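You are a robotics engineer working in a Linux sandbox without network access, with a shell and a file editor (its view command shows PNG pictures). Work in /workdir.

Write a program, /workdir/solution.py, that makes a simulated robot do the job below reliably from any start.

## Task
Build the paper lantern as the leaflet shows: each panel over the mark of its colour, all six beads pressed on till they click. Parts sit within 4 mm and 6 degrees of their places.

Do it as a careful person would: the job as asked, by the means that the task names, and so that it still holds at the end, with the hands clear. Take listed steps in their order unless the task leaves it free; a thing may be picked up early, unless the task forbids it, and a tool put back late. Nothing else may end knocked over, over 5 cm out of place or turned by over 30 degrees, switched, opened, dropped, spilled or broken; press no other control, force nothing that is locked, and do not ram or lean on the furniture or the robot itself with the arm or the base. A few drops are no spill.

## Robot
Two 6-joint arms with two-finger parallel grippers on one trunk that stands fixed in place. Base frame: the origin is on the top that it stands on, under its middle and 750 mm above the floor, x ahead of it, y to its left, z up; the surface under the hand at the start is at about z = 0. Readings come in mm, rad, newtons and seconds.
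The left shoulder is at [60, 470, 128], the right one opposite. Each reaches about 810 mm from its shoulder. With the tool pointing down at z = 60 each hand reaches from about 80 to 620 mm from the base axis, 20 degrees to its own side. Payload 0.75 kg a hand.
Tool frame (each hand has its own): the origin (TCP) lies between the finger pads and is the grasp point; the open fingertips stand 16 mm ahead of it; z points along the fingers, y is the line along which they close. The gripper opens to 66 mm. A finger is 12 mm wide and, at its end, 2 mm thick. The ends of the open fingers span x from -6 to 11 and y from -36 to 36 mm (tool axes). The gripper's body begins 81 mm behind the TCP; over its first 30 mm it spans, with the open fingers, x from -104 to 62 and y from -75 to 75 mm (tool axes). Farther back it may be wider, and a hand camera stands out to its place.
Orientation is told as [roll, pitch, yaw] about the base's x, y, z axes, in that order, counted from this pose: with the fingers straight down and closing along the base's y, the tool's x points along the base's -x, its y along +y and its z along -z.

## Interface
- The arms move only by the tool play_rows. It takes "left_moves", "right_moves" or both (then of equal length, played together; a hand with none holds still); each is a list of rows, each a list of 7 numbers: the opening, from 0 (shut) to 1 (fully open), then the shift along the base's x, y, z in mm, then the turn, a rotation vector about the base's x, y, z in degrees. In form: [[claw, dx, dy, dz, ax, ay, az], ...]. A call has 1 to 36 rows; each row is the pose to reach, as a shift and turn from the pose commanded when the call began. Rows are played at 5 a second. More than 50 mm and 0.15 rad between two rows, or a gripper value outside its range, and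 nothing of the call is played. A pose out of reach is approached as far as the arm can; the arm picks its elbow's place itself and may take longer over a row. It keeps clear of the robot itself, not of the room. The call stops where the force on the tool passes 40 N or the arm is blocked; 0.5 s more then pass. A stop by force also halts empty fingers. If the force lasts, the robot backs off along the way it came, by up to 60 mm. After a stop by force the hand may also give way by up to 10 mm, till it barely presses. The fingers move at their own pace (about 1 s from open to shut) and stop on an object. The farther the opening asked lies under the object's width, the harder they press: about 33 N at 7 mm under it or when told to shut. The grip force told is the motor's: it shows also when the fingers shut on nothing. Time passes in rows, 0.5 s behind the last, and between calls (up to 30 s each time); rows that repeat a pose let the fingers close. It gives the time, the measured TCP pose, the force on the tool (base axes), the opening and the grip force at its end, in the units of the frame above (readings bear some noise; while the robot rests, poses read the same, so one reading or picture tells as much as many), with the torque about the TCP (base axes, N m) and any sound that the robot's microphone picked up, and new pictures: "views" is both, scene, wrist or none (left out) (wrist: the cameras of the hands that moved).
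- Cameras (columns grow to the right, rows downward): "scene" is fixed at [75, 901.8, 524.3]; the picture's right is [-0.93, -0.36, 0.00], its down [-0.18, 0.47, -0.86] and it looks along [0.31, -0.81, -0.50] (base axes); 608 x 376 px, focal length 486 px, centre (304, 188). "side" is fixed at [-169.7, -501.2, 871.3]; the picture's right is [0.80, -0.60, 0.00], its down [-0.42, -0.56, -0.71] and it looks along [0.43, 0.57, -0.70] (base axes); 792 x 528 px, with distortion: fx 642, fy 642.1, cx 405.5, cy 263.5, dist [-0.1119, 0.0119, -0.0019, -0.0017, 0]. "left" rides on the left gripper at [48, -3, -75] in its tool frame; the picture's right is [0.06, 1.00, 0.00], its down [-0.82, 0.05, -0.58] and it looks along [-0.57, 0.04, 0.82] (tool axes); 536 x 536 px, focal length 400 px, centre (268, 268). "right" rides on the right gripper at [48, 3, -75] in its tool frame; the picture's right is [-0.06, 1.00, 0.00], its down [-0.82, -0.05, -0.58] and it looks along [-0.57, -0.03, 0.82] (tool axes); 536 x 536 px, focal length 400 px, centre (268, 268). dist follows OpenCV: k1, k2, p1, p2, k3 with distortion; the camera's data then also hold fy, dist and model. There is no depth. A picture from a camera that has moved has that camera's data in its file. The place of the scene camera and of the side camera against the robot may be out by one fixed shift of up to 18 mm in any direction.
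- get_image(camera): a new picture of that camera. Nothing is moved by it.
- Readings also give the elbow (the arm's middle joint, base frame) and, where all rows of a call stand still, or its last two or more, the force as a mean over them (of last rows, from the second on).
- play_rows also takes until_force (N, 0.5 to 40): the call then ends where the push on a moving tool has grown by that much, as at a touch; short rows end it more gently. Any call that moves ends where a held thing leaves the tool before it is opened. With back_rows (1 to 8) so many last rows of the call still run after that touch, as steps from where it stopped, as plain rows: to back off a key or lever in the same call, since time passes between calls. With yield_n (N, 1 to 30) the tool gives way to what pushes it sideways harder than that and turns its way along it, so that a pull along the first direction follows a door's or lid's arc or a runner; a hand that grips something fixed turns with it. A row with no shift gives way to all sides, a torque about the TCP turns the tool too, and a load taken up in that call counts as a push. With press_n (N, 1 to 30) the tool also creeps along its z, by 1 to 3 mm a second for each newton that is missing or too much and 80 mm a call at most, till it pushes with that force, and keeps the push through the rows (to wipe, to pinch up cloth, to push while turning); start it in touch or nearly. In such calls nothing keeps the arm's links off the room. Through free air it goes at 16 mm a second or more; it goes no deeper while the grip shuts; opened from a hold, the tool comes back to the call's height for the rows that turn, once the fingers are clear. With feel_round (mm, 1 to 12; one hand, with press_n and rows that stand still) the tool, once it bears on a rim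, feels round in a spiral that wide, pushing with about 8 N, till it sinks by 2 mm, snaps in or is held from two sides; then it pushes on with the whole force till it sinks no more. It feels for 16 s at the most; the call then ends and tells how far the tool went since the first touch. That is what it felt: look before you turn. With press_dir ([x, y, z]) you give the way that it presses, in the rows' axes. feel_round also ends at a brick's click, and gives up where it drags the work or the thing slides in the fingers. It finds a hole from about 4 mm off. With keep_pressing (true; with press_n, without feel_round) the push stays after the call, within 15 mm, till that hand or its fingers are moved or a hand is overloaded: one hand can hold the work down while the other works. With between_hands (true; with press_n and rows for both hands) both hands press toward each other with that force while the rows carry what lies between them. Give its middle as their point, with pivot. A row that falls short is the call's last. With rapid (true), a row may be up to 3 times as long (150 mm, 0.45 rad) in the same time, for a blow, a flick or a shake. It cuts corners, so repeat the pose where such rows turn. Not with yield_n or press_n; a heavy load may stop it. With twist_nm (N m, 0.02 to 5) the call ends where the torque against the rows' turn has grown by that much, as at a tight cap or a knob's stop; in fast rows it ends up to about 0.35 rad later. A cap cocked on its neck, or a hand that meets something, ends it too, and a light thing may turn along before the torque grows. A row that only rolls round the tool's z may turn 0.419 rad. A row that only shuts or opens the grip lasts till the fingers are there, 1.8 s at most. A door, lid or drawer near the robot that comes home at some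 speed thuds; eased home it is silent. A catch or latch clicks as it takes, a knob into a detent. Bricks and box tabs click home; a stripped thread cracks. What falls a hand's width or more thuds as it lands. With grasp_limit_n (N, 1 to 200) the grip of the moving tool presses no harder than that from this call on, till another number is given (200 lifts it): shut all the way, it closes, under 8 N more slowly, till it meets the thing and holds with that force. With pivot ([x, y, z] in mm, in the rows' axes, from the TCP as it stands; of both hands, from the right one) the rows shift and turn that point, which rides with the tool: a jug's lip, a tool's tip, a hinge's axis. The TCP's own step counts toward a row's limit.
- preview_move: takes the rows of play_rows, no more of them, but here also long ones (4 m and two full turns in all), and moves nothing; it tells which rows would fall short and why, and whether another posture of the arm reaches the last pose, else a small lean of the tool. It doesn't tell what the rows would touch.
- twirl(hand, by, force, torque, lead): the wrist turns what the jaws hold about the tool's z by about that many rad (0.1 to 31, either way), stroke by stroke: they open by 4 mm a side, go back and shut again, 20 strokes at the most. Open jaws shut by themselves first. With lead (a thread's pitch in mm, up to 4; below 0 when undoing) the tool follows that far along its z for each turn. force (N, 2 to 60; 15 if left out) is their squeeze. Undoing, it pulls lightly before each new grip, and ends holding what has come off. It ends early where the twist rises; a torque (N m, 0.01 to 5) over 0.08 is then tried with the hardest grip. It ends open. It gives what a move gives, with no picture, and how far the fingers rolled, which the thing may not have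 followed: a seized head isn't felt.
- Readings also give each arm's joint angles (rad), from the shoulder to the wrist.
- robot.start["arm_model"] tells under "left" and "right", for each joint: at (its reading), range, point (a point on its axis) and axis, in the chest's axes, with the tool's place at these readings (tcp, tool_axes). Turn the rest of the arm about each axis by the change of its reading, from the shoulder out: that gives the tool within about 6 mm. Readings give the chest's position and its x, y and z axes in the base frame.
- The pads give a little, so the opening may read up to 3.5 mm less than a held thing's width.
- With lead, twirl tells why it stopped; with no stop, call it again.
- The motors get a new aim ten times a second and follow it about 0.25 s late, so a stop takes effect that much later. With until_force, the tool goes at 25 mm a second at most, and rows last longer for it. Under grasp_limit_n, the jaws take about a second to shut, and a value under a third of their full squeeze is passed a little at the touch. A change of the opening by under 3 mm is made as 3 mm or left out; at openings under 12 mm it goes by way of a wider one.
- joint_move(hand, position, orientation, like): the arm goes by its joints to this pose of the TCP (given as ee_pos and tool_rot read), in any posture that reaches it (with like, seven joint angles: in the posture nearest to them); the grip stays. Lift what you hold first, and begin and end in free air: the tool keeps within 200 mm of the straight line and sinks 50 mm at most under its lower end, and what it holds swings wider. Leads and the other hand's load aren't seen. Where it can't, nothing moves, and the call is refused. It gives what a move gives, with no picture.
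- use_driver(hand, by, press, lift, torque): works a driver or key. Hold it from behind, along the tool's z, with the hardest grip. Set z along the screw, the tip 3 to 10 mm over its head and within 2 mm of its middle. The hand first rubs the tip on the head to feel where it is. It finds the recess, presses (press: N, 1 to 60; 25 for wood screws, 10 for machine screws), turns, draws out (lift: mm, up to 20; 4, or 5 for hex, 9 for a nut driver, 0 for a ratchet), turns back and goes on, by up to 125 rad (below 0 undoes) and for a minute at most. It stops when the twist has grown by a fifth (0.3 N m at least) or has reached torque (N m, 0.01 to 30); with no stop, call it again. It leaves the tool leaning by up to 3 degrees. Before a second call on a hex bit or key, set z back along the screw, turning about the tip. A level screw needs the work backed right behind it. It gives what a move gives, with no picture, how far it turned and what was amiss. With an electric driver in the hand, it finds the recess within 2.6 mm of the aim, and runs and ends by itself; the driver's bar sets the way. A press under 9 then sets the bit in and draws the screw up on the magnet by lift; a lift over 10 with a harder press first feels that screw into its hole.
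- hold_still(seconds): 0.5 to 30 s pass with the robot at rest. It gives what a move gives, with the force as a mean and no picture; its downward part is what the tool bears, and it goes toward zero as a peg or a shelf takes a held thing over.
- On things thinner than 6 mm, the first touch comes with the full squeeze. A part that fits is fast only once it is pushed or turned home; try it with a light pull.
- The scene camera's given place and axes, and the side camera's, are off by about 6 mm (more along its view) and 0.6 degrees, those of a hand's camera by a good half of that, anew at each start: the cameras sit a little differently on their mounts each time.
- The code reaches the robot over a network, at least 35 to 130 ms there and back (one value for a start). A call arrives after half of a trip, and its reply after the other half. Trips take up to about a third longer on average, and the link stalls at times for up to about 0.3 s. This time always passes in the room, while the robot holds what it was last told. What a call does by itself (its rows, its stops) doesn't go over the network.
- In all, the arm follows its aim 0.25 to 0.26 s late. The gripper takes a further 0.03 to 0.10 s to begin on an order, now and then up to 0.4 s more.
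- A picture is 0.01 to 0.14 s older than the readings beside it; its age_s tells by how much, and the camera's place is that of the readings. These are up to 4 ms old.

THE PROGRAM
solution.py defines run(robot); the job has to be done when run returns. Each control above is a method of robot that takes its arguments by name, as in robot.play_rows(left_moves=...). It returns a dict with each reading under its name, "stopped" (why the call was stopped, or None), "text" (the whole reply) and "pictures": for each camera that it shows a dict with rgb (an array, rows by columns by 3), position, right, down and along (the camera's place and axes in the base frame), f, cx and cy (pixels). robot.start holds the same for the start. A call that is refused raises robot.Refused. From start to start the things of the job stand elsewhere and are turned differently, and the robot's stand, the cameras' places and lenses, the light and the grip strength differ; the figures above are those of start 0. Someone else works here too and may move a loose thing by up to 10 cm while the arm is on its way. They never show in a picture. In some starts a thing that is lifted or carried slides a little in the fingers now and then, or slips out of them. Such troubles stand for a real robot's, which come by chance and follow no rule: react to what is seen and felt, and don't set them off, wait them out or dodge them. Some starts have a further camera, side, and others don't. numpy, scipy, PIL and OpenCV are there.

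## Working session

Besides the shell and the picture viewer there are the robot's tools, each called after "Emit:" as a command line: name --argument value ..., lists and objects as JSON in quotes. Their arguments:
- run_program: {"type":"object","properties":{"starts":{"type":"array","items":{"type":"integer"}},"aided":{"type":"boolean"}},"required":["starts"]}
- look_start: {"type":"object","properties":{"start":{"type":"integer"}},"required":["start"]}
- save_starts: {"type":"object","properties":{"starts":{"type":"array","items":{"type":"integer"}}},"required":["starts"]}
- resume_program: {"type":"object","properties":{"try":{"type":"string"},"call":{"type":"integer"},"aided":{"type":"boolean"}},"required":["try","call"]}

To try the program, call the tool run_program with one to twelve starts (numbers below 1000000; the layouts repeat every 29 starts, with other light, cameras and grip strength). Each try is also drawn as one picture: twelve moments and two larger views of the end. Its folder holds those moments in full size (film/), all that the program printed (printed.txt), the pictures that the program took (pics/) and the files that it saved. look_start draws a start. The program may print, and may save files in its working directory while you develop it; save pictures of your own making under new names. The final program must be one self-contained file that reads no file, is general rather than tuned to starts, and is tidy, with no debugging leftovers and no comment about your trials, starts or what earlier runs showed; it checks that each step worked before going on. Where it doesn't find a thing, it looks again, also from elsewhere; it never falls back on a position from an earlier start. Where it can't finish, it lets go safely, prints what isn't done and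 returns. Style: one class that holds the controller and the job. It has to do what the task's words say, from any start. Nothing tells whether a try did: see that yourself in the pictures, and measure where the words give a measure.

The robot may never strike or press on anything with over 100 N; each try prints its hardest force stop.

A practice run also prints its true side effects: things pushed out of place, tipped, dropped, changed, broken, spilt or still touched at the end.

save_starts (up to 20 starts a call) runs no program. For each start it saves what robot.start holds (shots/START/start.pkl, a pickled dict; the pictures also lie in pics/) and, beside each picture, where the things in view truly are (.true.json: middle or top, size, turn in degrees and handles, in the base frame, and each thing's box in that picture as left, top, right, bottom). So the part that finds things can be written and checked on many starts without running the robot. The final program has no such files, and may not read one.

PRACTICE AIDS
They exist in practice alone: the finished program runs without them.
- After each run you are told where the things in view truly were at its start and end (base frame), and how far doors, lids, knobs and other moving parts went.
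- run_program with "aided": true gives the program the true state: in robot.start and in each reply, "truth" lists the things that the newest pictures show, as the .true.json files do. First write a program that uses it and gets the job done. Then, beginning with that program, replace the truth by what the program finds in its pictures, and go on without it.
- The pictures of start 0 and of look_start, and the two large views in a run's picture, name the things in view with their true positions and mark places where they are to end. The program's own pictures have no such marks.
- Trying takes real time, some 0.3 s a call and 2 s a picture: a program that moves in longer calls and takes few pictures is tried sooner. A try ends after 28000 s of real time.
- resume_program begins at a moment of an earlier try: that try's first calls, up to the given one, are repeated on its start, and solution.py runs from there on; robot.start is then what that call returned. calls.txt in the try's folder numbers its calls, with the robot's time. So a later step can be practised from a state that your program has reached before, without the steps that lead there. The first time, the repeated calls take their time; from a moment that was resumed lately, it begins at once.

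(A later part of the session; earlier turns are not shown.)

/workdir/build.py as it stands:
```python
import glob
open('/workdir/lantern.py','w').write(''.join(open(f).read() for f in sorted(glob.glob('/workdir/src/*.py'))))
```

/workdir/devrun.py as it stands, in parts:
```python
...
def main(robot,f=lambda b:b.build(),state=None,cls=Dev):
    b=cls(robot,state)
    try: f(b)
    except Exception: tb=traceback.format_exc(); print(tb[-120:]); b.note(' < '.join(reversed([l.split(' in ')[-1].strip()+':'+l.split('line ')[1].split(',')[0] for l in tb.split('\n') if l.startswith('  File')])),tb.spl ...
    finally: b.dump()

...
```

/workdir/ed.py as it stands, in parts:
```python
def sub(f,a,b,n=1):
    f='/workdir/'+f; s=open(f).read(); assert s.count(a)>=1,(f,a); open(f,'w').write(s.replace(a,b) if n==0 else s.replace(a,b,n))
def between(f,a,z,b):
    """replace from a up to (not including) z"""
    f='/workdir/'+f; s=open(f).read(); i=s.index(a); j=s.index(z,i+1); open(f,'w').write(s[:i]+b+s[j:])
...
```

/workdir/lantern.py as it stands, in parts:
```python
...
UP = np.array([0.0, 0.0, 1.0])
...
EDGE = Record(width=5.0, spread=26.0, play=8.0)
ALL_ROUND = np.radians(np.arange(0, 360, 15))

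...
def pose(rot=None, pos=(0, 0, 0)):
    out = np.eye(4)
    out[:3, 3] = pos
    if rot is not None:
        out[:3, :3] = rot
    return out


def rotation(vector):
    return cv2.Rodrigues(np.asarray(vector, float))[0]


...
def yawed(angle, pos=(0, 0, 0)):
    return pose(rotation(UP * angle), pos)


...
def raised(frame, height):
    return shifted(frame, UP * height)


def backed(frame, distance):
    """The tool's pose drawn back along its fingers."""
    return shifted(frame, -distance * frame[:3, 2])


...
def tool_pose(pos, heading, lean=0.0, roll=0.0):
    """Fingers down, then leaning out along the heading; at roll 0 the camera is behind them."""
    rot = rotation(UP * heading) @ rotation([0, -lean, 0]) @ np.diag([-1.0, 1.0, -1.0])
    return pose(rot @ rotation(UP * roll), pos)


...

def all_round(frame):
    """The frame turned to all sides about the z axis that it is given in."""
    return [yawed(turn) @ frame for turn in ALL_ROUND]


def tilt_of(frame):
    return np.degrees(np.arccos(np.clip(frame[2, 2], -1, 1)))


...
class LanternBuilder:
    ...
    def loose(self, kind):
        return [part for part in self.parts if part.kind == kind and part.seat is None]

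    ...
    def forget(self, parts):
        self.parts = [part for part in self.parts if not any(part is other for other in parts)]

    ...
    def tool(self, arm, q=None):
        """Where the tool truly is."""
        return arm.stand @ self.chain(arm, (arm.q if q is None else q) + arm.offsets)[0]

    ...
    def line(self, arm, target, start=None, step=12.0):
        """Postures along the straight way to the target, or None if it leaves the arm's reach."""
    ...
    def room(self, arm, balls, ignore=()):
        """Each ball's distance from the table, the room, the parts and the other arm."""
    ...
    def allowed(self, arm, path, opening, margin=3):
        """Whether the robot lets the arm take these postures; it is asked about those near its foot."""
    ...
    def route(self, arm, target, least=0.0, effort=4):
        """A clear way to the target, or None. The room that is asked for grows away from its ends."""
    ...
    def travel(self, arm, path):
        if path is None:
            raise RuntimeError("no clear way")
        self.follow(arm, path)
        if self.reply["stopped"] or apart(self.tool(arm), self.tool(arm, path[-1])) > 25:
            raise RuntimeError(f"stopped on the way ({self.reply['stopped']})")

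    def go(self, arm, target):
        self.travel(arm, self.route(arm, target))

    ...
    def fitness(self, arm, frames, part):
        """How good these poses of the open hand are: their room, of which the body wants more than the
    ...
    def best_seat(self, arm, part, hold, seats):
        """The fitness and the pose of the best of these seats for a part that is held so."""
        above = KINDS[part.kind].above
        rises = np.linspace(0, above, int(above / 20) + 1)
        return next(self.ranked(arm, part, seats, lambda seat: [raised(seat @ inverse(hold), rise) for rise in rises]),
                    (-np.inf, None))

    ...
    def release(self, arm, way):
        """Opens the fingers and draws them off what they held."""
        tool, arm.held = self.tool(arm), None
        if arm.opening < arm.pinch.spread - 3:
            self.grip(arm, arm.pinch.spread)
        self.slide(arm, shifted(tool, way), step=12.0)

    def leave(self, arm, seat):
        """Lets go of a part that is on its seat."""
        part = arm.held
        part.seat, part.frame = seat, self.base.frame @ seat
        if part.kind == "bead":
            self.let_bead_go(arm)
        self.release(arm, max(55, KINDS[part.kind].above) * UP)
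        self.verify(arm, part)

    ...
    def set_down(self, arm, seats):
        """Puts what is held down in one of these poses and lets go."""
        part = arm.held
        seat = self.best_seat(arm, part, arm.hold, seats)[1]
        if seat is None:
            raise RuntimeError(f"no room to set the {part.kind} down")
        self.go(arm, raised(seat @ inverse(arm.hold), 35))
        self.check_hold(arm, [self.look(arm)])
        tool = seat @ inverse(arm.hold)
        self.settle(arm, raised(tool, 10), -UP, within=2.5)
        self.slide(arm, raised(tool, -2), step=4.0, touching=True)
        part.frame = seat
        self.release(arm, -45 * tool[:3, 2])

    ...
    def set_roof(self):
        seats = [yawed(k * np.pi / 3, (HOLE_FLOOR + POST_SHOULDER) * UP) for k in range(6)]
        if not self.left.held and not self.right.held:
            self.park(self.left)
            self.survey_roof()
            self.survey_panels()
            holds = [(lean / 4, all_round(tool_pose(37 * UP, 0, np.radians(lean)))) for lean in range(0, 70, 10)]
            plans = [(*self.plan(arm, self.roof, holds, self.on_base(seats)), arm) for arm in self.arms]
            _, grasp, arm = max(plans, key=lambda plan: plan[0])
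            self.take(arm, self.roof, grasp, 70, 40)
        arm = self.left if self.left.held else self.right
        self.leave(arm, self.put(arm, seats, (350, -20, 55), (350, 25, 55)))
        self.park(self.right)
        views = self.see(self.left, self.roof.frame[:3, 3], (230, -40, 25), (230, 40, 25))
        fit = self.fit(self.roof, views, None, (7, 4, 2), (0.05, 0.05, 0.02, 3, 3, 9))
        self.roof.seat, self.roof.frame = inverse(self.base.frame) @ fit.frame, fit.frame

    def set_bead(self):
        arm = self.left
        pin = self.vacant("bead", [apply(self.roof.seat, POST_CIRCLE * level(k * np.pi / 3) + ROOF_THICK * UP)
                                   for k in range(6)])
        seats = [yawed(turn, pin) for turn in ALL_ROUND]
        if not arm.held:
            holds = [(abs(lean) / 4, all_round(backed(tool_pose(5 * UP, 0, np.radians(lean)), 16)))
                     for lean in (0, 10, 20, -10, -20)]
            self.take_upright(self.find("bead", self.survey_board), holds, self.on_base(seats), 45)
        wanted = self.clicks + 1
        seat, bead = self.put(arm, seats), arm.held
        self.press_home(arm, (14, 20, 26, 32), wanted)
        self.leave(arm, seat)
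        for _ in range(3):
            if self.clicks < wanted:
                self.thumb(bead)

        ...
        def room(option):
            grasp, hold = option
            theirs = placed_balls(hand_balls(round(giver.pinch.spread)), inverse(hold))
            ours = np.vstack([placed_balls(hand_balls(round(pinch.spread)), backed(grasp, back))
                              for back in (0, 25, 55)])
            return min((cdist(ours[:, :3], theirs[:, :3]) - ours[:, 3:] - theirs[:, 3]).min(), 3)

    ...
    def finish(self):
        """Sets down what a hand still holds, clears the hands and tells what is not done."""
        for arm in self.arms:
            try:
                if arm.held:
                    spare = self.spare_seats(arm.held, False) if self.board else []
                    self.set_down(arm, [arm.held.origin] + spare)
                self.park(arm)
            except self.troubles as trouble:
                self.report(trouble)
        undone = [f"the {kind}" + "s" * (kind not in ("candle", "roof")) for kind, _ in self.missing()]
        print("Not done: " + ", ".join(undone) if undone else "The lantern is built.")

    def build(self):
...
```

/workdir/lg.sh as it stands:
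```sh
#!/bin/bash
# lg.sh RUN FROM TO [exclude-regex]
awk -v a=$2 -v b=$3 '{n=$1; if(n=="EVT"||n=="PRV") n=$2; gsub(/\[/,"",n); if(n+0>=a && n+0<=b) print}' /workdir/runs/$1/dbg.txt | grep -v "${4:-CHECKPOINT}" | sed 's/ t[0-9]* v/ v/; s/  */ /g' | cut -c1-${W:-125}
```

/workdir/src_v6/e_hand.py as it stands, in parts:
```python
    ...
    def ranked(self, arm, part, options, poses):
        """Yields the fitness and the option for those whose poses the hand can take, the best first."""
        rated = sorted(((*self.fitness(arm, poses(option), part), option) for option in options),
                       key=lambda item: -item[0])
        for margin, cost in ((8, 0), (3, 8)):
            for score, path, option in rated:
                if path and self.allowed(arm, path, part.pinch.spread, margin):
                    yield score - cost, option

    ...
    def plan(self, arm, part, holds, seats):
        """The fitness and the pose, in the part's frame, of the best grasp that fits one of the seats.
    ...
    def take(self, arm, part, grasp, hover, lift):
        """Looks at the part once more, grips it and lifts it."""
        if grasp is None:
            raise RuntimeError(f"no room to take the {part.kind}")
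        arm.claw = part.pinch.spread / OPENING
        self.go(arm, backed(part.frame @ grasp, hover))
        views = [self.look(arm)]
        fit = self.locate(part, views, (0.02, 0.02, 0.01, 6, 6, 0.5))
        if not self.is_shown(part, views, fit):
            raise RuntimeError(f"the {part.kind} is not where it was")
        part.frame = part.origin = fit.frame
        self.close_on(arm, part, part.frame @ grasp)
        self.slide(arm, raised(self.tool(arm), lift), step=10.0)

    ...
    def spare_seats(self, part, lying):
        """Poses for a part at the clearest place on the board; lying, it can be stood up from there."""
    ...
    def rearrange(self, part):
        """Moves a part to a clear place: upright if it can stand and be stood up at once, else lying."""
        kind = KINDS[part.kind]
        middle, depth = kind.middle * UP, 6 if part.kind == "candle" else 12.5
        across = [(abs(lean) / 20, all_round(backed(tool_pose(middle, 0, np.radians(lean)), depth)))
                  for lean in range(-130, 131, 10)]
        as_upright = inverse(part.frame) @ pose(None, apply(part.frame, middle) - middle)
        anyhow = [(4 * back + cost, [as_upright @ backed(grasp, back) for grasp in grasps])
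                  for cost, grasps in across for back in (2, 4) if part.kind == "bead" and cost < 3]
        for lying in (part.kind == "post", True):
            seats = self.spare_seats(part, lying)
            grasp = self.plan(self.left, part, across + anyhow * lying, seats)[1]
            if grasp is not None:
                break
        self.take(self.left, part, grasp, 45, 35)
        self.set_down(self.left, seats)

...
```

```bash
cd /workdir; W=150 ./lg.sh 055_start135 259 650 'CHECKPOINT\|settle\|grip\|slide lag' | grep -v "^PRV" | head -90; python3 t49.py
```

```text
[259 v71] locate verify bead 1 share 0.65 good 38 [-0. 0.2 -0. ] [ 0.6 0.4 -1. ]
[275 v75] identify bead True [184.9 400. -1.2] tilt 0
[279 v75] plan left bead [185. 400. -1.] score -inf lean False cpu 0.8
[283 v75] plan left bead [185. 400. -1.] score -inf lean False cpu 1.8
[319 v75] plan left bead [185. 400. -1.] score -inf lean False cpu 7.1
[319 v75] TROUBLE no room to take the bead take:1527 < rearrange:1717 < take_upright:1728 < set_bead:1816 < build:2046
[333 v80] fit board 5 share 0.70 good 259 [-0. -0. -0.3] [ 0.3 -1.6 -0.1]
[351 v84] identify bead True [185.1 400.1 -0.7] tilt 0
[359 v84] plan left bead [185. 400. -1.] score -17.9 lean 10 cpu 1.0
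[360 v84] TROUBLE no clear way travel:1037 < go:1043 < take:1529 < take_upright:1727 < set_bead:1816 < build:2046
[374 v89] fit board 5 share 0.61 good 217 [ 0. -0. 0.] [-0.1 -0.5 -0. ]
[387 v92] identify bead True [280.6 406.4 7.6] tilt 0
[388 v92] plan left bead [281. 406. 8.] score -1.8 lean 0 cpu 2.1
[391 v93] locate take bead 1 share 0.73 good 43 [-0.1 -0.4 -0. ] [ 0.2 0.6 -0.1]
[398 v94] fit roof 1 share 0.52 good 42 [-0. 0. -0.1] [-0. -0.6 -0.1]
[398 v94] locate check_hold bead 1 share 0.90 good 30 [1.9 0.8 0. ] [1.1 0.3 1.8]
[398 v94] hold bead [-0.1 1.9 0. ] [-1. 0.9 -1.7] open 15.5
[404 v94] push 14 [-79.9 -0.3 10.2] [0.5, -3.2, 2.9] open 15.5
EVT 405 595.5 None ['heard: snap']
[406 v94] push 20 [-77. 1. 9.3] [-0.7, 0.7, -1.6] open 15.5
[409 v94] push 12 [209.06 89.43 177.3 ] [-0.7, 2.2, -0.5] open 23.7
[411 v95] fit bead 1 share 0.33 good 17 [0. 0. 0.] [-3.8 3. 0.1]
[413 v96] fit bead 1 share 0.07 good 4 [0. 0. 0.] [-2. 3.1 0.1]
[413 v96] fit bead 1 share 0.27 good 15 [0.5 0.2 0.1] [-3.8 5.3 10.5]
[418 v96] push 12 [214.69 94.06 177.58] [0.2, 0.0, 0.9] open 24.1
[420 v97] fit bead 1 share 0.62 good 17 [ 0. 0. -0.] [-1.7 -4.5 0. ]
[422 v98] fit bead 1 share 0.33 good 14 [ 0.1 0. -0. ] [ 0.6 -2. 0. ]
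[422 v98] fit bead 1 share 0.11 good 5 [ 0.3 0.2 -0.2] [ 2.5 -3.1 13.1]
[424 v99] locate verify bead 1 share 0.68 good 37 [ 0.1 0.2 -0. ] [ 0.4 -1.8 -0.3]
[440 v103] identify bead True [184.9 400. -1.1] tilt 0
[444 v103] plan left bead [185. 400. -1.] score -inf lean False cpu 0.7
[452 v103] plan left bead [185. 400. -1.] score -inf lean False cpu 1.8
[492 v103] plan left bead [185. 400. -1.] score -inf lean False cpu 6.1
[492 v103] TROUBLE no room to take the bead take:1527 < rearrange:1717 < take_upright:1728 < set_bead:1816 < build:2046
[506 v108] fit board 5 share 0.68 good 253 [-0. 0. -0.] [ 0.1 0.5 -0.1]
[524 v112] identify bead True [185. 400.1 -0.8] tilt 0
[530 v112] plan left bead [185. 400. -1.] score -inf lean False cpu 0.7
[536 v112] plan left bead [185. 400. -1.] score -inf lean False cpu 1.6
[582 v112] plan left bead [185. 400. -1.] score -25.4 lean 30 cpu 5.9
[584 v113] locate take bead 1 share 0.54 good 32 [-0.1 0.2 0. ] [-0.4 0. -0.1]
[591 v114] locate check_hold bead 1 share 0.71 good 24 [-3.2 -1.8 0.1] [ 0.6 -0.9 -1.8]
[591 v114] hold bead [0.2 3.8 0.2] [ 0.3 1. -0.3] open 15.9
[601 v117] identify bead True [325.6 363.4 16. ] tilt 87
[601 v117] plan left bead [326. 363. 16.] score -8.0 lean 50 cpu 3.1
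[605 v118] locate take bead 1 share 0.84 good 51 [-0. -0. -0.] [-1.4 0.1 0.3]
[612 v119] locate check_hold bead 1 share 0.75 good 27 [ 1. 2.7 -0.2] [1.1 0.1 2.4]
[612 v119] hold bead [0. 2.8 0.6] [ 1.1 0.7 -2.2] open 16.6
[622 v122] identify bead True [326.4 353.1 7.8] tilt 0
[622 v122] plan left bead [326. 353. 8.] score -1.6 lean 0 cpu 2.1
[624 v123] locate take bead 1 share 0.62 good 36 [-0.1 -0.4 0. ] [ 0.4 0.1 -0.1]
[631 v124] fit roof 1 share 0.51 good 31 [-0. 0. 0.3] [-1.2 0.4 -0.1]
[631 v124] locate check_hold bead 1 share 0.83 good 31 [0. 0.1 0.1] [ 0.2 1.6 -0. ]
[631 v124] hold bead [ 0.1 0.1 -0. ] [0.7 0.8 0.1] open 16.6
[639 v124] push 14 [ 43.7 -73.2 9.2] [-2.7, 2.5, -1.0] open 16.6
EVT 641 816.3 None ['heard: snap']
[641 v124] push 20 [ 46.1 -73.6 7.5] [-2.6, 0.6, -3.1] open 16.6
[644 v124] push 12 [318.05 180.82 177.64] [1.9, -1.3, 1.5] open 23.7
[646 v125] fit bead 1 share 0.48 good 29 [ 0.1 0.1 -0. ] [1.5 1.6 0.1]
[648 v126] fit bead 1 share 0.68 good 41 [0.1 0.2 0. ] [0.8 2.3 0.2]
[648 v126] fit bead 1 share 0.04 good 2 [ 0.1 -0.1 -0.1] [ 2.5 0.1 13.8]
[650 v127] locate verify bead 1 share 0.62 good 37 [-0.1 0.1 0. ] [ 1.3 1.7 -0.8]
[184.86 399.99  -1.18] -63.31559626549914 [349.72 433.45  -0.05] [[-3.05 -1.82  0.03 -3.05 -1.83 -3.05]
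 [ 3.05  1.22  3.11  3.05  2.2   3.05]]
         0  15  30  45  60  75  90 105 120 135 150 165 180 195 210 225 240 255 270 285 300 315 330 345
depth 12.5
 -50   bo  bo  be  bo  bo  be  fo  fo   q   q   q   q   q  fo  fo  fo  bo  ro  po  po  po  bo  bo  bo
 -40   bo  bo  bo  bo  bo  fo  fo  fo   q   q   q   q   q  fo  fo  fo  bo  bo  ro  ro  ro  bo  bo  bo
 -30   bo  bo  bo  bo  bo  fo  fo  fo   q   q   q   q   q  fo  fo  fo  bo  bo  po  ro  po  bo  bo  bo
 -20   -5  bo  bo  bo  bo  fo  fo  fo  fo  fo   q  fo  fo  fo  fo  fo  bo  bo  bo  bo  bo  bo  bo  bo
 -10   -4  bo  bo  bo  bo  fo  fo  bo  fo  fo   q  fo  fo  bo  fo  fo  bo  bo  bo  bo  bo  bo  bo  bo
   0   -4  bo  bo  bo  bo  bo  bo  bo  bo  fo   q  fo  fo  bo  bo  bo  bo  bo  bo  bo  bo  bo  bo  bo
  10   -5  bo  fo  fo  bo  bo  bo  bo  bo  bo   q   q  -7  bo  bo  bo  bo  fo  fo  bo  bo  fo  fo  fo
  20   fo  fo  fo  fo  bo  bo  bo  bo  bo   q   q   q  -8  bo  bo  bo  bo  fo  fo  fo  bo  fo  fo  fo
  30    q  fo  fo  fo  bo  bo  bo  bo  bo   q   q   q   q  bo  bo  bo  bo  fo  fo  fo   q   q   q   q
  40    q  fo  fo  fo  bo  bo  ro  ro  ro   q   q   q   q  bo  bo  bo  bo  fo  fo  fo   q   q   q   q
  50    q  fo  fo  fo  bo  ro  po  ro   q   q   q   q   q   q  bo  bo  bo  fo  fo  fo   q   q   q   q
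depth 16
 -50   bo  bo  be  bo  bo  be  fo  fo   q   q   q   q   q  fo  fo  fo  bo  ro  po  po  po  bo  bo  bo
 -40   bo  bo  bo  bo  bo  fo  fo  fo   q   q   q   q   q  fo  fo  fo  bo  bo  ro  ro  ro  bo  bo  bo
 -30   bo  bo  bo  bo  bo  fo  fo  fo  fo   q   q   q   q  fo  fo  fo  bo  bo  po  ro  po  bo  bo  bo
 -20   -3  bo  bo  bo  bo  fo  fo  fo  fo  fo   q  fo  fo  fo  fo  fo  bo  bo  bo  bo  bo  bo  bo  bo
 -10   -3  bo  bo  bo  bo  fo  bo  bo  fo  fo   q  fo  fo  -5  bo  fo  bo  bo  bo  bo  bo  bo  bo  bo
   0   -2  bo  bo  bo  bo  bo  bo  bo  bo  fo   q  fo  fo  bo  bo  bo  bo  bo  bo  bo  bo  bo  bo  bo
  10   -4  -4  bo  fo  bo  bo  bo  bo  bo  bo   q   q  -5  bo  bo  bo  bo  fo  bo  bo  bo  fo  fo  fo
  20   fo  fo  fo  fo  bo  bo  bo  bo  bo   q   q   q  -6  bo  bo  bo  bo  fo  fo  fo  fo  fo  fo  fo
  30    q  fo  fo  fo  bo  bo  bo  bo  bo   q   q   q   q  bo  bo  bo  bo  fo  fo  fo  fo   q   q   q
  40    q  fo  fo  fo  bo  bo  ro  ro  ro   q   q   q   q  bo  bo  bo  bo  fo  fo  fo   q   q   q   q
  50    q  fo  fo  fo  bo  ro  po  ro   q   q   q   q   q   q  bo  bo  bo  bo  fo  fo   q   q   q   q
```

```bash
cd /workdir; W=170 ./lg.sh 055_start135 275 362 'CHECKPOINT\|settle\|grip\|slide lag' | head -50; sed -n 276,284p runs/055_start135/calls.txt | cut -c1-300
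```

```text
[275 v75] identify bead True [184.9 400. -1.2] tilt 0
PRV 276 6 short: row 4, 5, 6 (row 4: the arm would meet the robot's body; short by 19.0 mm and 0.0 
PRV 277 6 short: row 4, 5, 6 (row 4: the arm would meet the robot's body; short by 3.0 mm and 0.0 r
PRV 278 6 short: row 4, 5, 6 (row 4: the arm would meet the robot's body; short by 36.0 mm and 0.0 
PRV 279 6 short: row 4, 5, 6 (row 4: the arm would meet the robot's body; short by 34.0 mm and 0.0 
[279 v75] plan left bead [185. 400. -1.] score -inf lean False cpu 0.8
PRV 280 6 short: row 4, 5, 6 (row 4: the arm would meet the robot's body; short by 19.0 mm and 0.0 
PRV 281 6 short: row 4, 5, 6 (row 4: the arm would meet the robot's body; short by 3.0 mm and 0.0 r
PRV 282 6 short: row 4, 5, 6 (row 4: the arm would meet the robot's body; short by 34.0 mm and 0.0 
PRV 283 6 short: row 4, 5, 6 (row 4: the arm would meet the robot's body; short by 33.0 mm and 0.0 
[283 v75] plan left bead [185. 400. -1.] score -inf lean False cpu 1.8
PRV 284 6 short: row 4, 5, 6 (row 4: the arm would meet the robot's body; short by 19.0 mm and 0.0 
PRV 285 6 short: row 4, 5, 6 (row 4: the arm would meet the robot's body; short by 3.0 mm and 0.0 r
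PRV 286 6 short: row 4, 5, 6 (row 4: the arm would meet the robot's body; short by 34.0 mm and 0.0 
PRV 287 6 short: row 4, 5, 6 (row 4: the arm would meet the robot's body; short by 33.0 mm and 0.0 
PRV 288 6 short: row 4, 5, 6 (row 4: the arm would meet the robot's body; short by 19.0 mm and 0.0 
PRV 289 6 short: row 4, 5, 6 (row 4: the arm would meet the robot's body; short by 5.0 mm and 0.0 r
PRV 290 6 short: row 5, 6 (row 5: the arm would meet the robot's body; short by 6.0 mm and 0.0 rad;
PRV 291 6 short: row 6 (row 6: the arm would meet the robot's body; short by 16.0 mm and 0.0 rad; n
PRV 292 6 short: row 4, 5, 6 (row 4: the arm would meet the robot's body; short by 33.0 mm and 0.0 
PRV 293 11 short: row 11 (row 11: the arm would meet the robot's body; short by 22.0 mm and 0.0 rad;
PRV 294 6 short: row 4, 5, 6 (row 4: the arm would meet the robot's body; short by 33.0 mm and 0.0 
PRV 295 11 short: row 11 (row 11: the arm would meet the robot's body; short by 6.0 mm and 0.0 rad; 
PRV 300 6 short: row 4, 5, 6 (row 4: the arm would meet the robot's body; short by 17.0 mm and 0.0 
PRV 301 6 short: row 4, 5, 6 (row 4: the arm would meet the robot's body; short by 3.0 mm and 0.0 r
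PRV 302 6 short: row 5, 6 (row 5: the arm would meet the robot's body; short by 4.0 mm and 0.0 rad;
PRV 303 10 short: row 8, 9, 10 (row 8: the arm would meet the robot's body; short by 28.0 mm and 0.0
PRV 304 9 short: row 7, 8, 9 (row 7: the arm would meet the robot's body; short by 28.0 mm and 0.0 
PRV 305 6 short: row 6 (row 6: the arm would meet the robot's body; short by 14.0 mm and 0.0 rad; n
PRV 306 10 short: row 8, 9, 10 (row 8: the arm would meet the robot's body; short by 28.0 mm and 0.0
PRV 307 9 short: row 7, 8, 9 (row 7: the arm would meet the robot's body; short by 28.0 mm and 0.0 
PRV 308 6 short: row 4, 5, 6 (row 4: the arm would meet the robot's body; short by 31.0 mm and 0.0 
PRV 309 7 short: row 5, 6, 7 (row 5: the arm would meet the robot's body; short by 29.0 mm and 0.0 
PRV 310 11 short: row 11 (row 11: the arm would meet the robot's body; short by 21.0 mm and 0.0 rad;
PRV 311 7 short: row 5, 6, 7 (row 5: the arm would meet the robot's body; short by 29.0 mm and 0.0 
PRV 312 6 short: row 4, 5, 6 (row 4: the arm would meet the robot's body; short by 29.0 mm and 0.0 
PRV 313 7 short: row 5, 6, 7 (row 5: the arm would meet the robot's body; short by 29.0 mm and 0.0 
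PRV 314 11 short: row 11 (row 11: the arm would meet the robot's body; short by 4.0 mm and 0.0 rad; 
PRV 315 7 short: row 5, 6, 7 (row 5: the arm would meet the robot's body; short by 29.0 mm and 0.0 
[319 v75] plan left bead [185. 400. -1.] score -inf lean False cpu 7.1
[319 v75] TROUBLE no room to take the bead take:1527 < rearrange:1717 < take_upright:1728 < set_bead:1816 < build:2046
[333 v80] fit board 5 share 0.70 good 259 [-0. -0. -0.3] [ 0.3 -1.6 -0.1]
PRV 338 2 short: row 1, 2 (row 1: the arm would meet the robot's body; short by 6.0 mm and 0.157 ra
PRV 343 3 short: row 2, 3 (row 2: the arm would meet the robot's body; short by 2.0 mm and 0.279 ra
PRV 344 2 short: row 1, 2 (row 1: the arm would meet the robot's body; short by 4.0 mm and 0.07 rad
[351 v84] identify bead True [185.1 400.1 -0.7] tilt 0
PRV 352 6 short: row 4, 5, 6 (row 4: the arm would meet the robot's body; short by 29.0 mm and 0.0 
PRV 353 6 short: row 4, 5, 6 (row 4: the arm would meet the robot's body; short by 14.0 mm and 0.0 
PRV 354 6 short: row 4, 5, 6 (row 4: the arm would meet the robot's body; short by 33.0 mm and 0.0 
PRV 355 11 short: row 11 (row 11: the arm would meet the robot's body; short by 16.0 mm and 0.0 rad;
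276 480.9 s preview_move
277 481.0 s preview_move
278 481.5 s preview_move
279 481.6 s preview_move
280 482.2 s preview_move
281 482.3 s preview_move
282 482.8 s preview_move
283 482.9 s preview_move
284 484.6 s preview_move
```

```bash
cd /workdir; cat > solution.py <<'EOF'
import sys; sys.path.insert(0,'/workdir')
from devrun import *
def probe(b):
    arm=b.left; part=min(b.loose('bead'),key=lambda p:np.linalg.norm(p.frame[:2,3]-(185,400)))
    base=pose(None,part.frame[:3,3]); out=open('table.txt','w')
    H=list(range(-20,25,5))+list(range(165,205,5))
    for depth,side in ((14.5,0),(18,0),(16,10),(16,-10)):
        print('depth',depth,'side',side,file=out); print('    ',''.join('%5d'%h for h in H),file=out)
        for lean in range(-40,31,10):
            row=''
            for h in H:
                F=base@backed(tool_pose(9*UP,np.radians(h),np.radians(lean))@pose(rotation((np.radians(side),0,0))),depth)
                fr=[backed(F,k) for k in (0,20,50)]; fr+=[raised(fr[-1],50)]
                s,path=b.fitness(arm,fr,part)
                if not path: row+='    .'; continue
                m='x'
                if b.allowed(arm,path,27,3): m='+' if not b.allowed(arm,path,27,8) else '*'
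                row+=' %3.0f%s'%(s,m)
            print('%4d'%lean,row,file=out)
    out.close()
def run(robot): main(robot,probe,'055_start135/t319.pkl')
EOF
grep -n "" runs/055_start135/calls.txt | sed -n 317,321p
```

```text
317:317 492.4 s preview_move
318:318 492.9 s preview_move
319:319 493.2 s preview_move
320:320 495.6 s play_rows
321:321 497.4 s play_rows
```

Emit:
resume_program --try "055_start135" --call 319 --aided true

```text
start 135: the program ran to its end; ended at 513 s after 142 calls; force stops 0; side effects: none; picture: runs/056_start135/film.png
truly, at the start (base frame, mm): lantern base middle [228.0, 157.0, 20.0], turned 73.0 degrees; bamboo post middle [470.0, 505.0, 90.0], turned -90.0 degrees; bamboo post middle [470.0, 430.0, 90.0], turned -90.0 degrees; bamboo post middle [470.0, 355.0, 90.0], turned -90.0 degrees; bamboo post middle [410.0, 505.0, 90.0], turned -90.0 degrees; bamboo post middle [410.0, 430.0, 90.0], turned -90.0 degrees; bamboo post middle [410.0, 355.0, 90.0], turned -90.0 degrees; battery candle middle [342.0, 430.0, 42.0], turned 167.0 degrees; lantern roof middle [194.0, -166.0, 30.0], turned 91.0 degrees; red lantern panel middle [470.0, -57.0, 84.0], turned -88.0 degrees; yellow lantern panel middle [424.0, -58.0, 84.0], turned -88.0 degrees; green lantern panel middle [378.0, -59.0, 84.0], turned -88.0 degrees; red lantern panel middle [426.0, -148.0, 84.0], turned -88.0 degrees; yellow lantern panel middle [380.0, -149.0, 84.0], turned -88.0 degrees; green lantern panel middle [472.0, -147.0, 84.0], turned -88.0 degrees; gold bead middle [218.0, 561.0, 10.0], turned -169.0 degrees
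truly, at the end (base frame, mm): lantern base middle [228.0, 157.0, 20.0], turned 73.0 degrees; bamboo post middle [172.0, 216.0, 90.0], turned -153.0 degrees; bamboo post middle [149.0, 139.0, 90.0], turned -168.0 degrees; bamboo post middle [205.0, 78.0, 90.0], turned -154.0 degrees; bamboo post middle [252.0, 236.0, 90.0], turned -137.0 degrees; bamboo post middle [309.0, 175.0, 90.0], turned -138.0 degrees; bamboo post middle [285.0, 97.0, 90.0], turned -138.0 degrees; battery candle middle [229.0, 156.0, 66.0], turned 103.0 degrees; lantern roof middle [228.0, 157.0, 174.0], turned 133.0 degrees; red lantern panel middle [470.0, -57.0, 84.0], turned -88.0 degrees; yellow lantern panel middle [424.0, -58.0, 84.0], turned -88.0 degrees; green lantern panel middle [378.0, -59.0, 84.0], turned -88.0 degrees; red lantern panel middle [426.0, -148.0, 84.0], turned -88.0 degrees; yellow lantern panel middle [380.0, -149.0, 84.0], turned -88.0 degrees; green lantern panel middle [472.0, -147.0, 84.0], turned -88.0 degrees; gold bead middle [218.0, 561.0, 10.0], turned -169.0 degrees
```

```bash
cd /workdir; cat runs/056_start135/table.txt
```

```text
depth 14.5 side 0
       -20  -15  -10   -5    0    5   10   15   20  165  170  175  180  185  190  195  200
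 -40     .    .    .    .    .    .    .    .    .    .    .    .    .    .    .    .    .
 -30     .    .    .    .    .    .    .    .    .    .    .    .    .    .    .    .    .
 -20     .    .    .    .  -4*    .    .    .    .    .    .    .    .    .    .    .    .
 -10     .    .    .  -3x  -3x  -4x    .    .    .    .    .    .    .    .  -6x    .    .
   0     .    .    .  -3x  -3x  -3x    .    .    .    .    .    .    .  -7x    .    .    .
  10     .    .    .  -7x  -4x  -4x  -4x    .    .    .    .  -6+  -6x  -6x    .    .    .
  20     .    .    .    .    .    .    .    .    .    .    .    .  -7*    .    .    .    .
  30     .    .    .    .    .    .    .    .    .    .    .    .    .    .    .    .    .
depth 18 side 0
       -20  -15  -10   -5    0    5   10   15   20  165  170  175  180  185  190  195  200
 -40     .    .    .    .    .    .    .    .    .    .    .    .    .    .    .    .    .
 -30     .    .    .  -4*  -4*  -4*    .    .    .    .    .    .    .    .    .    .    .
 -20     .    .    .  -3*  -3*  -3+    .    .    .    .    .    .    .    .    .    .    .
 -10     .  -2+  -2+  -2x  -2x  -2x  -2x  -2x    .    .    .    .    .    .  -4x  -4x  -5x
   0   -2x  -1x  -1x  -1x  -1x  -1x  -1x  -2x  -2x    .    .    .    .  -6x  -3x  -3x  -4x
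  10     .    .    .  -6x  -3x  -1x  -1x  -3x  -4x    .  -6*  -5+  -4+  -4x  -4x  -4x    .
  20     .    .    .    .    .    .    .    .    .    .    .    .  -5*  -5*    .    .    .
  30     .    .    .    .    .    .    .    .    .    .    .    .    .  -7*    .    .    .
depth 16 side 10
       -20  -15  -10   -5    0    5   10   15   20  165  170  175  180  185  190  195  200
 -40     .    .    .    .    .    .    .    .    .    .    .    .    .    .    .    .    .
 -30     .    .    .    .    .    .    .    .    .    .    .    .    .    .    .    .    .
 -20     .    .    .    .  -4+  -4x    .    .    .    .    .    .    .  -7x    .    .    .
 -10     .    .    .    .  -3x  -3x  -3x  -3x  -3x    .    .  -7x  -5x  -4x    .    .    .
   0     .    .    .  -3x  -3x  -3x  -2x  -2x  -3x    .  -7x  -5x  -4x  -5x    .    .    .
  10     .    .    .    .    .    .  -8x  -8x    .  -5*  -5*  -5+  -5+    .    .    .    .
  20     .    .    .    .    .    .    .    .    .    .    .  -6*  -6*    .    .    .    .
  30     .    .    .    .    .    .    .    .    .    .    .    .    .    .    .    .    .
depth 16 side -10
       -20  -15  -10   -5    0    5   10   15   20  165  170  175  180  185  190  195  200
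 -40     .    .    .    .    .    .    .    .    .    .    .    .    .    .    .    .    .
 -30     .    .    .    .    .    .    .    .    .    .    .    .    .    .    .    .    .
 -20     .    .    .  -4*  -4*    .    .    .    .    .    .    .    .    .    .    .    .
 -10   -3+  -3+  -3+  -3x  -3x    .    .    .    .    .    .    .    .    .    .    .    .
   0   -2x  -2x  -2x  -2x  -3x  -3x    .    .    .    .    .    .    .    .    .    .    .
  10     .  -5x  -3x  -3x  -3x  -3x    .    .    .    .    .    .    .    .    .  -8x  -7x
  20     .    .    .  -6x  -6x  -6x    .    .    .    .    .    .    .    .    .    .    .
  30     .    .    .    .    .    .    .    .    .    .    .    .    .    .    .    .    .
```

```bash
cd /workdir; cat ed.py; cp -r src src_v7; cat > e46.py <<'EOF'
from ed import *
sub(A,'''def all_round(frame):
    """The frame turned to all sides about the z axis that it is given in."""
    return [yawed(turn) @ frame for turn in ALL_ROUND]
''','''def all_round(frame, step=15):
    """The frame turned to all sides, in steps of so many degrees, about the z axis that it is given in."""
    return [yawed(turn) @ frame for turn in np.radians(np.arange(0, 360, step))]
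''')
sub(E,"for margin, cost in ((8, 0), (3, 8)):","for margin, cost in ((8, 0), (3, 20)):")
sub(E,'''        self.go(arm, backed(part.frame @ grasp, hover))
        views''','''        over = backed(part.frame @ grasp, hover)
        path = self.route(arm, over)
        if path is None:
            self.go(arm, raised(over, 50))
        self.travel(arm, path or self.line(arm, over))
        views''')
between(E,'''        anyhow = [(4 * back''','''        self.take(self.left, part, grasp, 45, 35)''','''        anyhow = [(back * 4 + abs(lean) / 20 - 6,
                   [as_upright @ grasp for grasp in all_round(backed(tool_pose(middle, 0, np.radians(lean)),
                                                                     depth + back), 5)])
                  for lean in range(-40, 41, 10) for back in (2, 4) if part.kind == "bead"]
        plans = []
        for lying in [True] if part.kind == "post" else [False, True]:
            if all(plan[0] < POOR for plan in plans):
                seats = self.spare_seats(part, lying)
                plans.append((*self.plan(self.left, part, across + anyhow * lying, seats), seats))
        _, grasp, seats = max(plans, key=lambda plan: plan[0])
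''')
sub(E,'''            if grasp is not None:
                return self.take(self.left, part, grasp, hover, 35)''','''            if score > POOR or (grasp is not None and self.failures % 2):
                return self.take(self.left, part, grasp, hover, 35)''')
sub(A,"ALL_ROUND = np.radians(np.arange(0, 360, 15))","POOR = -20.0    # the fitness under which a grasp is a last resort\nALL_ROUND = np.radians(np.arange(0, 360, 15))")
sub(F,"all_round(backed(tool_pose(5 * UP, 0, np.radians(lean)), 16)))","all_round(backed(tool_pose(5 * UP, 0, np.radians(lean)), 16), 5))")
EOF
python3 e46.py; python3 build.py; grep -n "anyhow" -A16 src/e_hand.py | head -40
```

```text
def sub(f,a,b,n=1):
    f='/workdir/'+f; s=open(f).read(); assert s.count(a)>=1,(f,a); open(f,'w').write(s.replace(a,b) if n==0 else s.replace(a,b,n))
def between(f,a,z,b):
    """replace from a up to (not including) z"""
    f='/workdir/'+f; s=open(f).read(); i=s.index(a); j=s.index(z,i+1); open(f,'w').write(s[:i]+b+s[j:])
A,B,C,D,E,F='src/a_head.py','src/b_vision.py','src/c_control.py','src/d_find.py','src/e_hand.py','src/f_job.py'
249:        anyhow = [(back * 4 + abs(lean) / 20 - 6,
250-                   [as_upright @ grasp for grasp in all_round(backed(tool_pose(middle, 0, np.radians(lean)),
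251-                                                                     depth + back), 5)])
252-                  for lean in range(-40, 41, 10) for back in (2, 4) if part.kind == "bead"]
253-        plans = []
254-        for lying in [True] if part.kind == "post" else [False, True]:
255-            if all(plan[0] < POOR for plan in plans):
256-                seats = self.spare_seats(part, lying)
257:                plans.append((*self.plan(self.left, part, across + anyhow * lying, seats), seats))
258-        _, grasp, seats = max(plans, key=lambda plan: plan[0])
259-        self.take(self.left, part, grasp, 45, 35)
260-        self.set_down(self.left, seats)
261-
262-    def take_upright(self, part, holds, seats, hover):
263-        """Takes a bead or the candle for one of the seats, after rearranging it if need be."""
264-        for _ in range(5):
265-            if not self.identify(part):
266-                raise RuntimeError(f"the {part.kind} is not where it was")
267-            score, grasp = self.plan(self.left, part, holds, seats) if tilt_of(part.frame) < 25 else (-np.inf, None)
268-            if score > POOR or (grasp is not None and self.failures % 2):
269-                return self.take(self.left, part, grasp, hover, 35)
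270-            self.rearrange(part)
271-        raise RuntimeError(f"the {part.kind} does not stand up")
272-
273-    def take_fallen_post(self, post, seats):
```

```bash
cd /workdir; cat > e47.py <<'EOF'
from ed import *
sub(E,"back * 4 + abs(lean) / 20 - 6,","back * 2 + abs(lean) / 20,")
EOF
python3 e47.py; python3 build.py; cat >> devrun.py <<'EOF'
def until(n):
    """build till so many parts are seated"""
    def f(b):
        m=b.missing
        b.missing=lambda: m() if sum(p.seat is not None for p in b.parts)<n else []
        b.finish=lambda: None
        b.failures=0
        b.mark=lambda name: None
        b.build()
    return f
EOF
cat > solution.py <<'EOF'
import sys; sys.path.insert(0,'/workdir')
from devrun import *
def run(robot): main(robot,until(10))
EOF
grep -n "CHECKPOINT\|TROUBLE" runs/055_start134/dbg.txt | cut -c1-150 | sed -n 8,30p
```

```text
108:[209 t322 v49] CHECKPOINT s07
134:[261 t428 v66] CHECKPOINT s08
330:[546 t439 v69] TROUBLE no clear way travel:1037 < go:1043 < take:1529 < rearrange:1717 < take_upright:1728 < set_bead:1816 < build:2046
331:[546 t439 v69] CHECKPOINT t546
497:[733 t504 v77] TROUBLE no room to take the bead take:1527 < rearrange:1717 < take_upright:1728 < set_bead:1816 < build:2046
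498:[733 t504 v77] CHECKPOINT t733
524:[797 t604 v90] CHECKPOINT s09
709:[1036 t761 v108] CHECKPOINT s10
733:[1073 t827 v116] CHECKPOINT s11
756:[1107 t886 v124] CHECKPOINT s12
816:[1197 t947 v133] CHECKPOINT s13
838:[1226 t999 v141] CHECKPOINT s14
865:[1264 t1077 v147] CHECKPOINT s15
890:[1297 t1152 v153] CHECKPOINT s16
917:[1331 t1227 v159] CHECKPOINT s17
948:[1372 t1317 v165] CHECKPOINT s18
974:[1407 t1390 v171] CHECKPOINT s19
1008:[1451 t1484 v180] CHECKPOINT s20
1010:[1454 t1496 v180] CHECKPOINT end
```

Emit:
resume_program --try "055_start135" --call 259 --aided true

```text
start 135: the program ran to its end; ended at 651 s after 220 calls; force stops 0; side effects: none; picture: runs/057_start135/film.png
truly, at the start (base frame, mm): lantern base middle [228.0, 157.0, 20.0], turned 73.0 degrees; bamboo post middle [470.0, 505.0, 90.0], turned -90.0 degrees; bamboo post middle [470.0, 430.0, 90.0], turned -90.0 degrees; bamboo post middle [470.0, 355.0, 90.0], turned -90.0 degrees; bamboo post middle [410.0, 505.0, 90.0], turned -90.0 degrees; bamboo post middle [410.0, 430.0, 90.0], turned -90.0 degrees; bamboo post middle [410.0, 355.0, 90.0], turned -90.0 degrees; battery candle middle [342.0, 430.0, 42.0], turned 167.0 degrees; lantern roof middle [194.0, -166.0, 30.0], turned 91.0 degrees; red lantern panel middle [470.0, -57.0, 84.0], turned -88.0 degrees; yellow lantern panel middle [424.0, -58.0, 84.0], turned -88.0 degrees; green lantern panel middle [378.0, -59.0, 84.0], turned -88.0 degrees; red lantern panel middle [426.0, -148.0, 84.0], turned -88.0 degrees; yellow lantern panel middle [380.0, -149.0, 84.0], turned -88.0 degrees; green lantern panel middle [472.0, -147.0, 84.0], turned -88.0 degrees; gold bead middle [218.0, 561.0, 10.0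], turned -169.0 degrees
truly, at the end (base frame, mm): lantern base middle [228.0, 157.0, 20.0], turned 73.0 degrees; bamboo post middle [172.0, 216.0, 90.0], turned -154.0 degrees; bamboo post middle [149.0, 138.0, 90.0], turned -168.0 degrees; bamboo post middle [205.0, 78.0, 90.0], turned -155.0 degrees; bamboo post middle [252.0, 235.0, 90.0], turned -137.0 degrees; bamboo post middle [309.0, 175.0, 90.0], turned -137.0 degrees; bamboo post middle [285.0, 97.0, 90.0], turned -137.0 degrees; battery candle middle [229.0, 156.0, 66.0], turned 103.0 degrees; lantern roof middle [228.0, 156.0, 174.0], turned 133.0 degrees; red lantern panel middle [470.0, -57.0, 84.0], turned -88.0 degrees; yellow lantern panel middle [424.0, -58.0, 84.0], turned -88.0 degrees; green lantern panel middle [378.0, -59.0, 84.0], turned -88.0 degrees; red lantern panel middle [426.0, -148.0, 84.0], turned -88.0 degrees; yellow lantern panel middle [380.0, -149.0, 84.0], turned -88.0 degrees; green lantern panel middle [472.0, -147.0, 84.0], turned -88.0 degrees; gold bead middle [218.0, 561.0, 10.0], turned -169.0 degrees
```

```bash
cd /workdir; W=150 ./lg.sh 057_start135 259 650 'CHECKPOINT\|settle\|grip\|slide lag\|fit bead\|push' | grep -v "^PRV" | head -50
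```

```text
[275 v4] identify bead True [184.9 400. -0.7] tilt 0
[291 v4] plan left bead [185. 400. -1.] score -inf lean False cpu 2.2
[299 v4] plan left bead [185. 400. -1.] score -27.4 lean 10 cpu 2.7
[412 v4] plan left bead [185. 400. -1.] score -17.7 lean 30 cpu 12.4
[414 v5] locate take bead 1 share 0.64 good 36 [-0. 0.4 0. ] [-0.4 0.1 -0.1]
[422 v6] locate check_hold bead 1 share 0.66 good 25 [4.8 1.2 0.3] [-0.5 0.5 -0.4]
[422 v6] hold bead [-0.4 -4.9 -0.2] [0.3 1. 1.2] open 15.9
[432 v9] identify bead True [354.7 401.2 15.9] tilt 87
[432 v9] plan left bead [355. 401. 16.] score -7.5 lean 40 cpu 2.4
[434 v10] locate take bead 1 share 0.60 good 38 [ 0.1 0. -0.1] [-0.3 0.6 -0.2]
[441 v11] locate check_hold bead 1 share 0.75 good 28 [ 0. -0.4 -0. ] [ 1.4 1. -1. ]
[441 v11] hold bead [ 0. -0.3 -0. ] [-1.1 1. 1.3] open 16.6
[452 v14] identify bead True [351.7 392.6 7.8] tilt 0
[452 v14] plan left bead [352. 393. 8.] score -1.7 lean 0 cpu 6.3
[454 v15] locate take bead 1 share 0.58 good 34 [ 0.1 -0.5 0. ] [ 0.3 0.2 -0.1]
[460 v16] fit roof 1 share 0.50 good 47 [0. 0. 0.] [-0. -0.7 -0.2]
[460 v16] locate check_hold bead 1 share 0.95 good 31 [-1.1 -0.2 0. ] [0.1 1.9 1.8]
[460 v16] hold bead [ 0.2 -1.2 0. ] [ 1.1 0.8 -1.9] open 15.5
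EVT 469 639.9 None ['heard: snap']
[479 v19] locate verify bead 1 share 0.56 good 33 [ 0.1 0.2 -0. ] [0.2 0. 1. ]
```

Emit:
resume_program --try "055_start134" --call 261 --aided true

```text
start 134: the program ran to its end; ended at 552 s after 423 calls; force stops 0; side effects: pl bead1 is still touched; picture: runs/058_start134/film.png
truly, at the start (base frame, mm): lantern base middle [240.0, 178.0, 20.0], turned 101.0 degrees; bamboo post middle [464.0, 507.0, 90.0], turned -90.0 degrees; bamboo post middle [463.0, 432.0, 90.0], turned -90.0 degrees; bamboo post middle [463.0, 357.0, 90.0], turned -90.0 degrees; bamboo post middle [404.0, 507.0, 90.0], turned -90.0 degrees; bamboo post middle [403.0, 432.0, 90.0], turned -90.0 degrees; bamboo post middle [403.0, 357.0, 90.0], turned -90.0 degrees; battery candle middle [213.0, 398.0, 42.0], turned 138.0 degrees; lantern roof middle [262.0, -93.0, 30.0], turned 5.0 degrees; red lantern panel middle [489.0, -35.0, 84.0], turned -90.0 degrees; yellow lantern panel middle [443.0, -35.0, 84.0], turned -90.0 degrees; green lantern panel middle [397.0, -35.0, 84.0], turned -90.0 degrees; red lantern panel middle [443.0, -125.0, 84.0], turned -90.0 degrees; yellow lantern panel middle [397.0, -125.0, 84.0], turned -90.0 degrees; green lantern panel middle [489.0, -125.0, 84.0], turned -90.0 degrees; gold bead middle [424.0, 470.0, 18.0], turned 121.0 degrees
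truly, at the end (base frame, mm): lantern base middle [240.0, 178.0, 20.0], turned 101.0 degrees; bamboo post middle [162.0, 204.0, 90.0], turned -150.0 degrees; bamboo post middle [178.0, 124.0, 90.0], turned -167.0 degrees; bamboo post middle [317.0, 151.0, 90.0], turned -125.0 degrees; bamboo post middle [302.0, 231.0, 90.0], turned -136.0 degrees; bamboo post middle [224.0, 258.0, 90.0], turned -137.0 degrees; bamboo post middle [255.0, 97.0, 90.0], turned -138.0 degrees; battery candle middle [239.0, 178.0, 66.0], turned 15.0 degrees; lantern roof middle [240.0, 178.0, 174.0], turned 41.0 degrees; red lantern panel middle [489.0, -35.0, 84.0], turned -90.0 degrees; yellow lantern panel middle [443.0, -35.0, 84.0], turned -90.0 degrees; green lantern panel middle [397.0, -35.0, 84.0], turned -90.0 degrees; red lantern panel middle [443.0, -125.0, 84.0], turned -90.0 degrees; yellow lantern panel middle [397.0, -125.0, 84.0], turned -90.0 degrees; green lantern panel middle [489.0, -125.0, 84.0], turned -90.0 degrees; gold bead middle [424.0, 469.0, 18.0], turned 121.0 degrees
Trouble 672 no room to set the bead down
Trouble 675 no room to place the bead
Trouble 677 no room to place the bead
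Trouble 684 no room to place the bead
```

```bash
cd /workdir; W=170 ./lg.sh 058_start134 259 700 'CHECKPOINT\|settle\|slide lag\|fit bead\|push' | grep -v "^PRV" | head -50; W=170 ./lg.sh 058_start134 660 700 | grep PRV
```

```text
[279 v3] identify bead True [182.1 343.5 8. ] tilt 81
[315 v3] plan left bead [182. 343. 8.] score -inf lean False cpu 2.2
[632 v3] plan left bead [182. 343. 8.] score -13.0 lean 81 cpu 17.1
[644 v4] locate take bead 1 share 0.38 good 24 [ 0. -0.3 0. ] [ 1. -0. -0.1]
[648 v4] grip left 0 -> 18.0 33.1
[652 v5] locate check_hold bead 1 share 0.42 good 17 [-1. -1.9 0.2] [-2.3 -0.2 -2.8]
[652 v5] hold bead [-0.1 -2.3 0.1] [ 1.5 -0.5 2.9] open 18.0
[656 v5] grip left 27.0 -> 27.2 0.1
[663 v8] identify bead True [304.3 505.5 16.5] tilt 92
[666 v8] plan left bead [304. 506. 17.] score -8.5 lean 50 cpu 2.4
[668 v9] locate take bead 1 share 0.53 good 34 [-0.3 0.1 0.1] [ 0.9 -0.2 -0.2]
[671 v9] grip left 0 -> 17.0 33.0
[672 v9] TROUBLE no room to set the bead down set_down:1699 < rearrange:1726 < take_upright:1736 < set_bead:1824 < build:2054
[675 v9] TROUBLE no room to place the bead put:1608 < set_bead:1826 < build:2054
[677 v9] TROUBLE no room to place the bead put:1608 < set_bead:1826 < build:2054
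[684 v10] TROUBLE no room to place the bead put:1608 < set_bead:1826 < build:2054
PRV 664 12 short: row 9, 10, 11, 12 (row 9: joint 6 at its end (1 is at the shoulder); short by 2.0 
PRV 665 12 short: row 9, 10, 11, 12 (row 9: joint 6 at its end (1 is at the shoulder); short by 2.0 
```

```bash
cd /workdir; cat > e48.py <<'EOF'
from ed import *
sub(E,'''        """Puts what is held down in one of these poses and lets go."""
        part = arm.held
        seat = self.best_seat(arm, part, arm.hold, seats)[1]
        if seat is None:
            raise RuntimeError(f"no room to set the {part.kind} down")
''','''        """Puts what is held down in one of these poses and lets go; a little higher if the fingers want room."""
        part = arm.held
        for lift in (0, 2, 4, 7):
            seat = self.best_seat(arm, part, arm.hold, [raised(seat, lift) for seat in seats])[1]
            if seat is not None:
                break
        else:
            raise RuntimeError(f"no room to set the {part.kind} down")
''')
sub(E,'''        part.frame = seat
        self.release(arm, -45 * tool[:3, 2])
''','''        part.frame = raised(seat, -lift)
        self.release(arm, -45 * tool[:3, 2])

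    def put_back(self, arm):
        """Sets what is held down where it was taken from or, if it stands by itself, at a clear place."""
        part = arm.held
        self.set_down(arm, [part.origin] + (self.spare_seats(part, False) if part.kind in ("bead", "candle") else []))
''')
sub(E,"across + anyhow * lying, seats), seats))","across + anyhow * (lying or stands), seats), seats))")
sub(E,"        plans = []\n        for lying in [True]","        plans, stands = [], tilt_of(part.frame) < 25\n        for lying in [True]")
sub(F,'''                    spare = self.spare_seats(arm.held, False) if self.board else []
                    self.set_down(arm, [arm.held.origin] + spare)
''','''                    self.put_back(arm)
''')
sub(F,'''        if not self.left.held and not self.right.held:
            self.forget([part for''','''        if self.left.held and kind in ("bead", "candle") and self.failures % 2 == 0:
            self.put_back(self.left)
        if not self.left.held and not self.right.held:
            self.forget([part for''')
EOF
python3 e48.py; python3 build.py
```

```text
(no output)
```

Emit:
resume_program --try "055_start134" --call 261 --aided true

```text
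start 134: the program ran to its end; ended at 441 s after 19 calls; force stops 0; side effects: none; picture: runs/059_start134/film.png
truly, at the start (base frame, mm): lantern base middle [240.0, 178.0, 20.0], turned 101.0 degrees; bamboo post middle [464.0, 507.0, 90.0], turned -90.0 degrees; bamboo post middle [463.0, 432.0, 90.0], turned -90.0 degrees; bamboo post middle [463.0, 357.0, 90.0], turned -90.0 degrees; bamboo post middle [404.0, 507.0, 90.0], turned -90.0 degrees; bamboo post middle [403.0, 432.0, 90.0], turned -90.0 degrees; bamboo post middle [403.0, 357.0, 90.0], turned -90.0 degrees; battery candle middle [213.0, 398.0, 42.0], turned 138.0 degrees; lantern roof middle [262.0, -93.0, 30.0], turned 5.0 degrees; red lantern panel middle [489.0, -35.0, 84.0], turned -90.0 degrees; yellow lantern panel middle [443.0, -35.0, 84.0], turned -90.0 degrees; green lantern panel middle [397.0, -35.0, 84.0], turned -90.0 degrees; red lantern panel middle [443.0, -125.0, 84.0], turned -90.0 degrees; yellow lantern panel middle [397.0, -125.0, 84.0], turned -90.0 degrees; green lantern panel middle [489.0, -125.0, 84.0], turned -90.0 degrees; gold bead middle [424.0, 470.0, 18.0], turned 121.0 degrees
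truly, at the end (base frame, mm): lantern base middle [240.0, 178.0, 20.0], turned 101.0 degrees; bamboo post middle [162.0, 204.0, 90.0], turned -150.0 degrees; bamboo post middle [178.0, 124.0, 90.0], turned -167.0 degrees; bamboo post middle [317.0, 151.0, 90.0], turned -125.0 degrees; bamboo post middle [302.0, 231.0, 90.0], turned -136.0 degrees; bamboo post middle [224.0, 258.0, 90.0], turned -137.0 degrees; bamboo post middle [255.0, 97.0, 90.0], turned -138.0 degrees; battery candle middle [239.0, 178.0, 66.0], turned 15.0 degrees; lantern roof middle [240.0, 178.0, 174.0], turned 41.0 degrees; red lantern panel middle [489.0, -35.0, 84.0], turned -90.0 degrees; yellow lantern panel middle [443.0, -35.0, 84.0], turned -90.0 degrees; green lantern panel middle [397.0, -35.0, 84.0], turned -90.0 degrees; red lantern panel middle [443.0, -125.0, 84.0], turned -90.0 degrees; yellow lantern panel middle [397.0, -125.0, 84.0], turned -90.0 degrees; green lantern panel middle [489.0, -125.0, 84.0], turned -90.0 degrees; gold bead middle [424.0, 469.0, 18.0], turned 121.0 degrees
                          ~~~~~~~^~~~~~~~~~~~~~~~~~~
TypeError: can't multiply sequence by non-int of type 'numpy.bool'
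```

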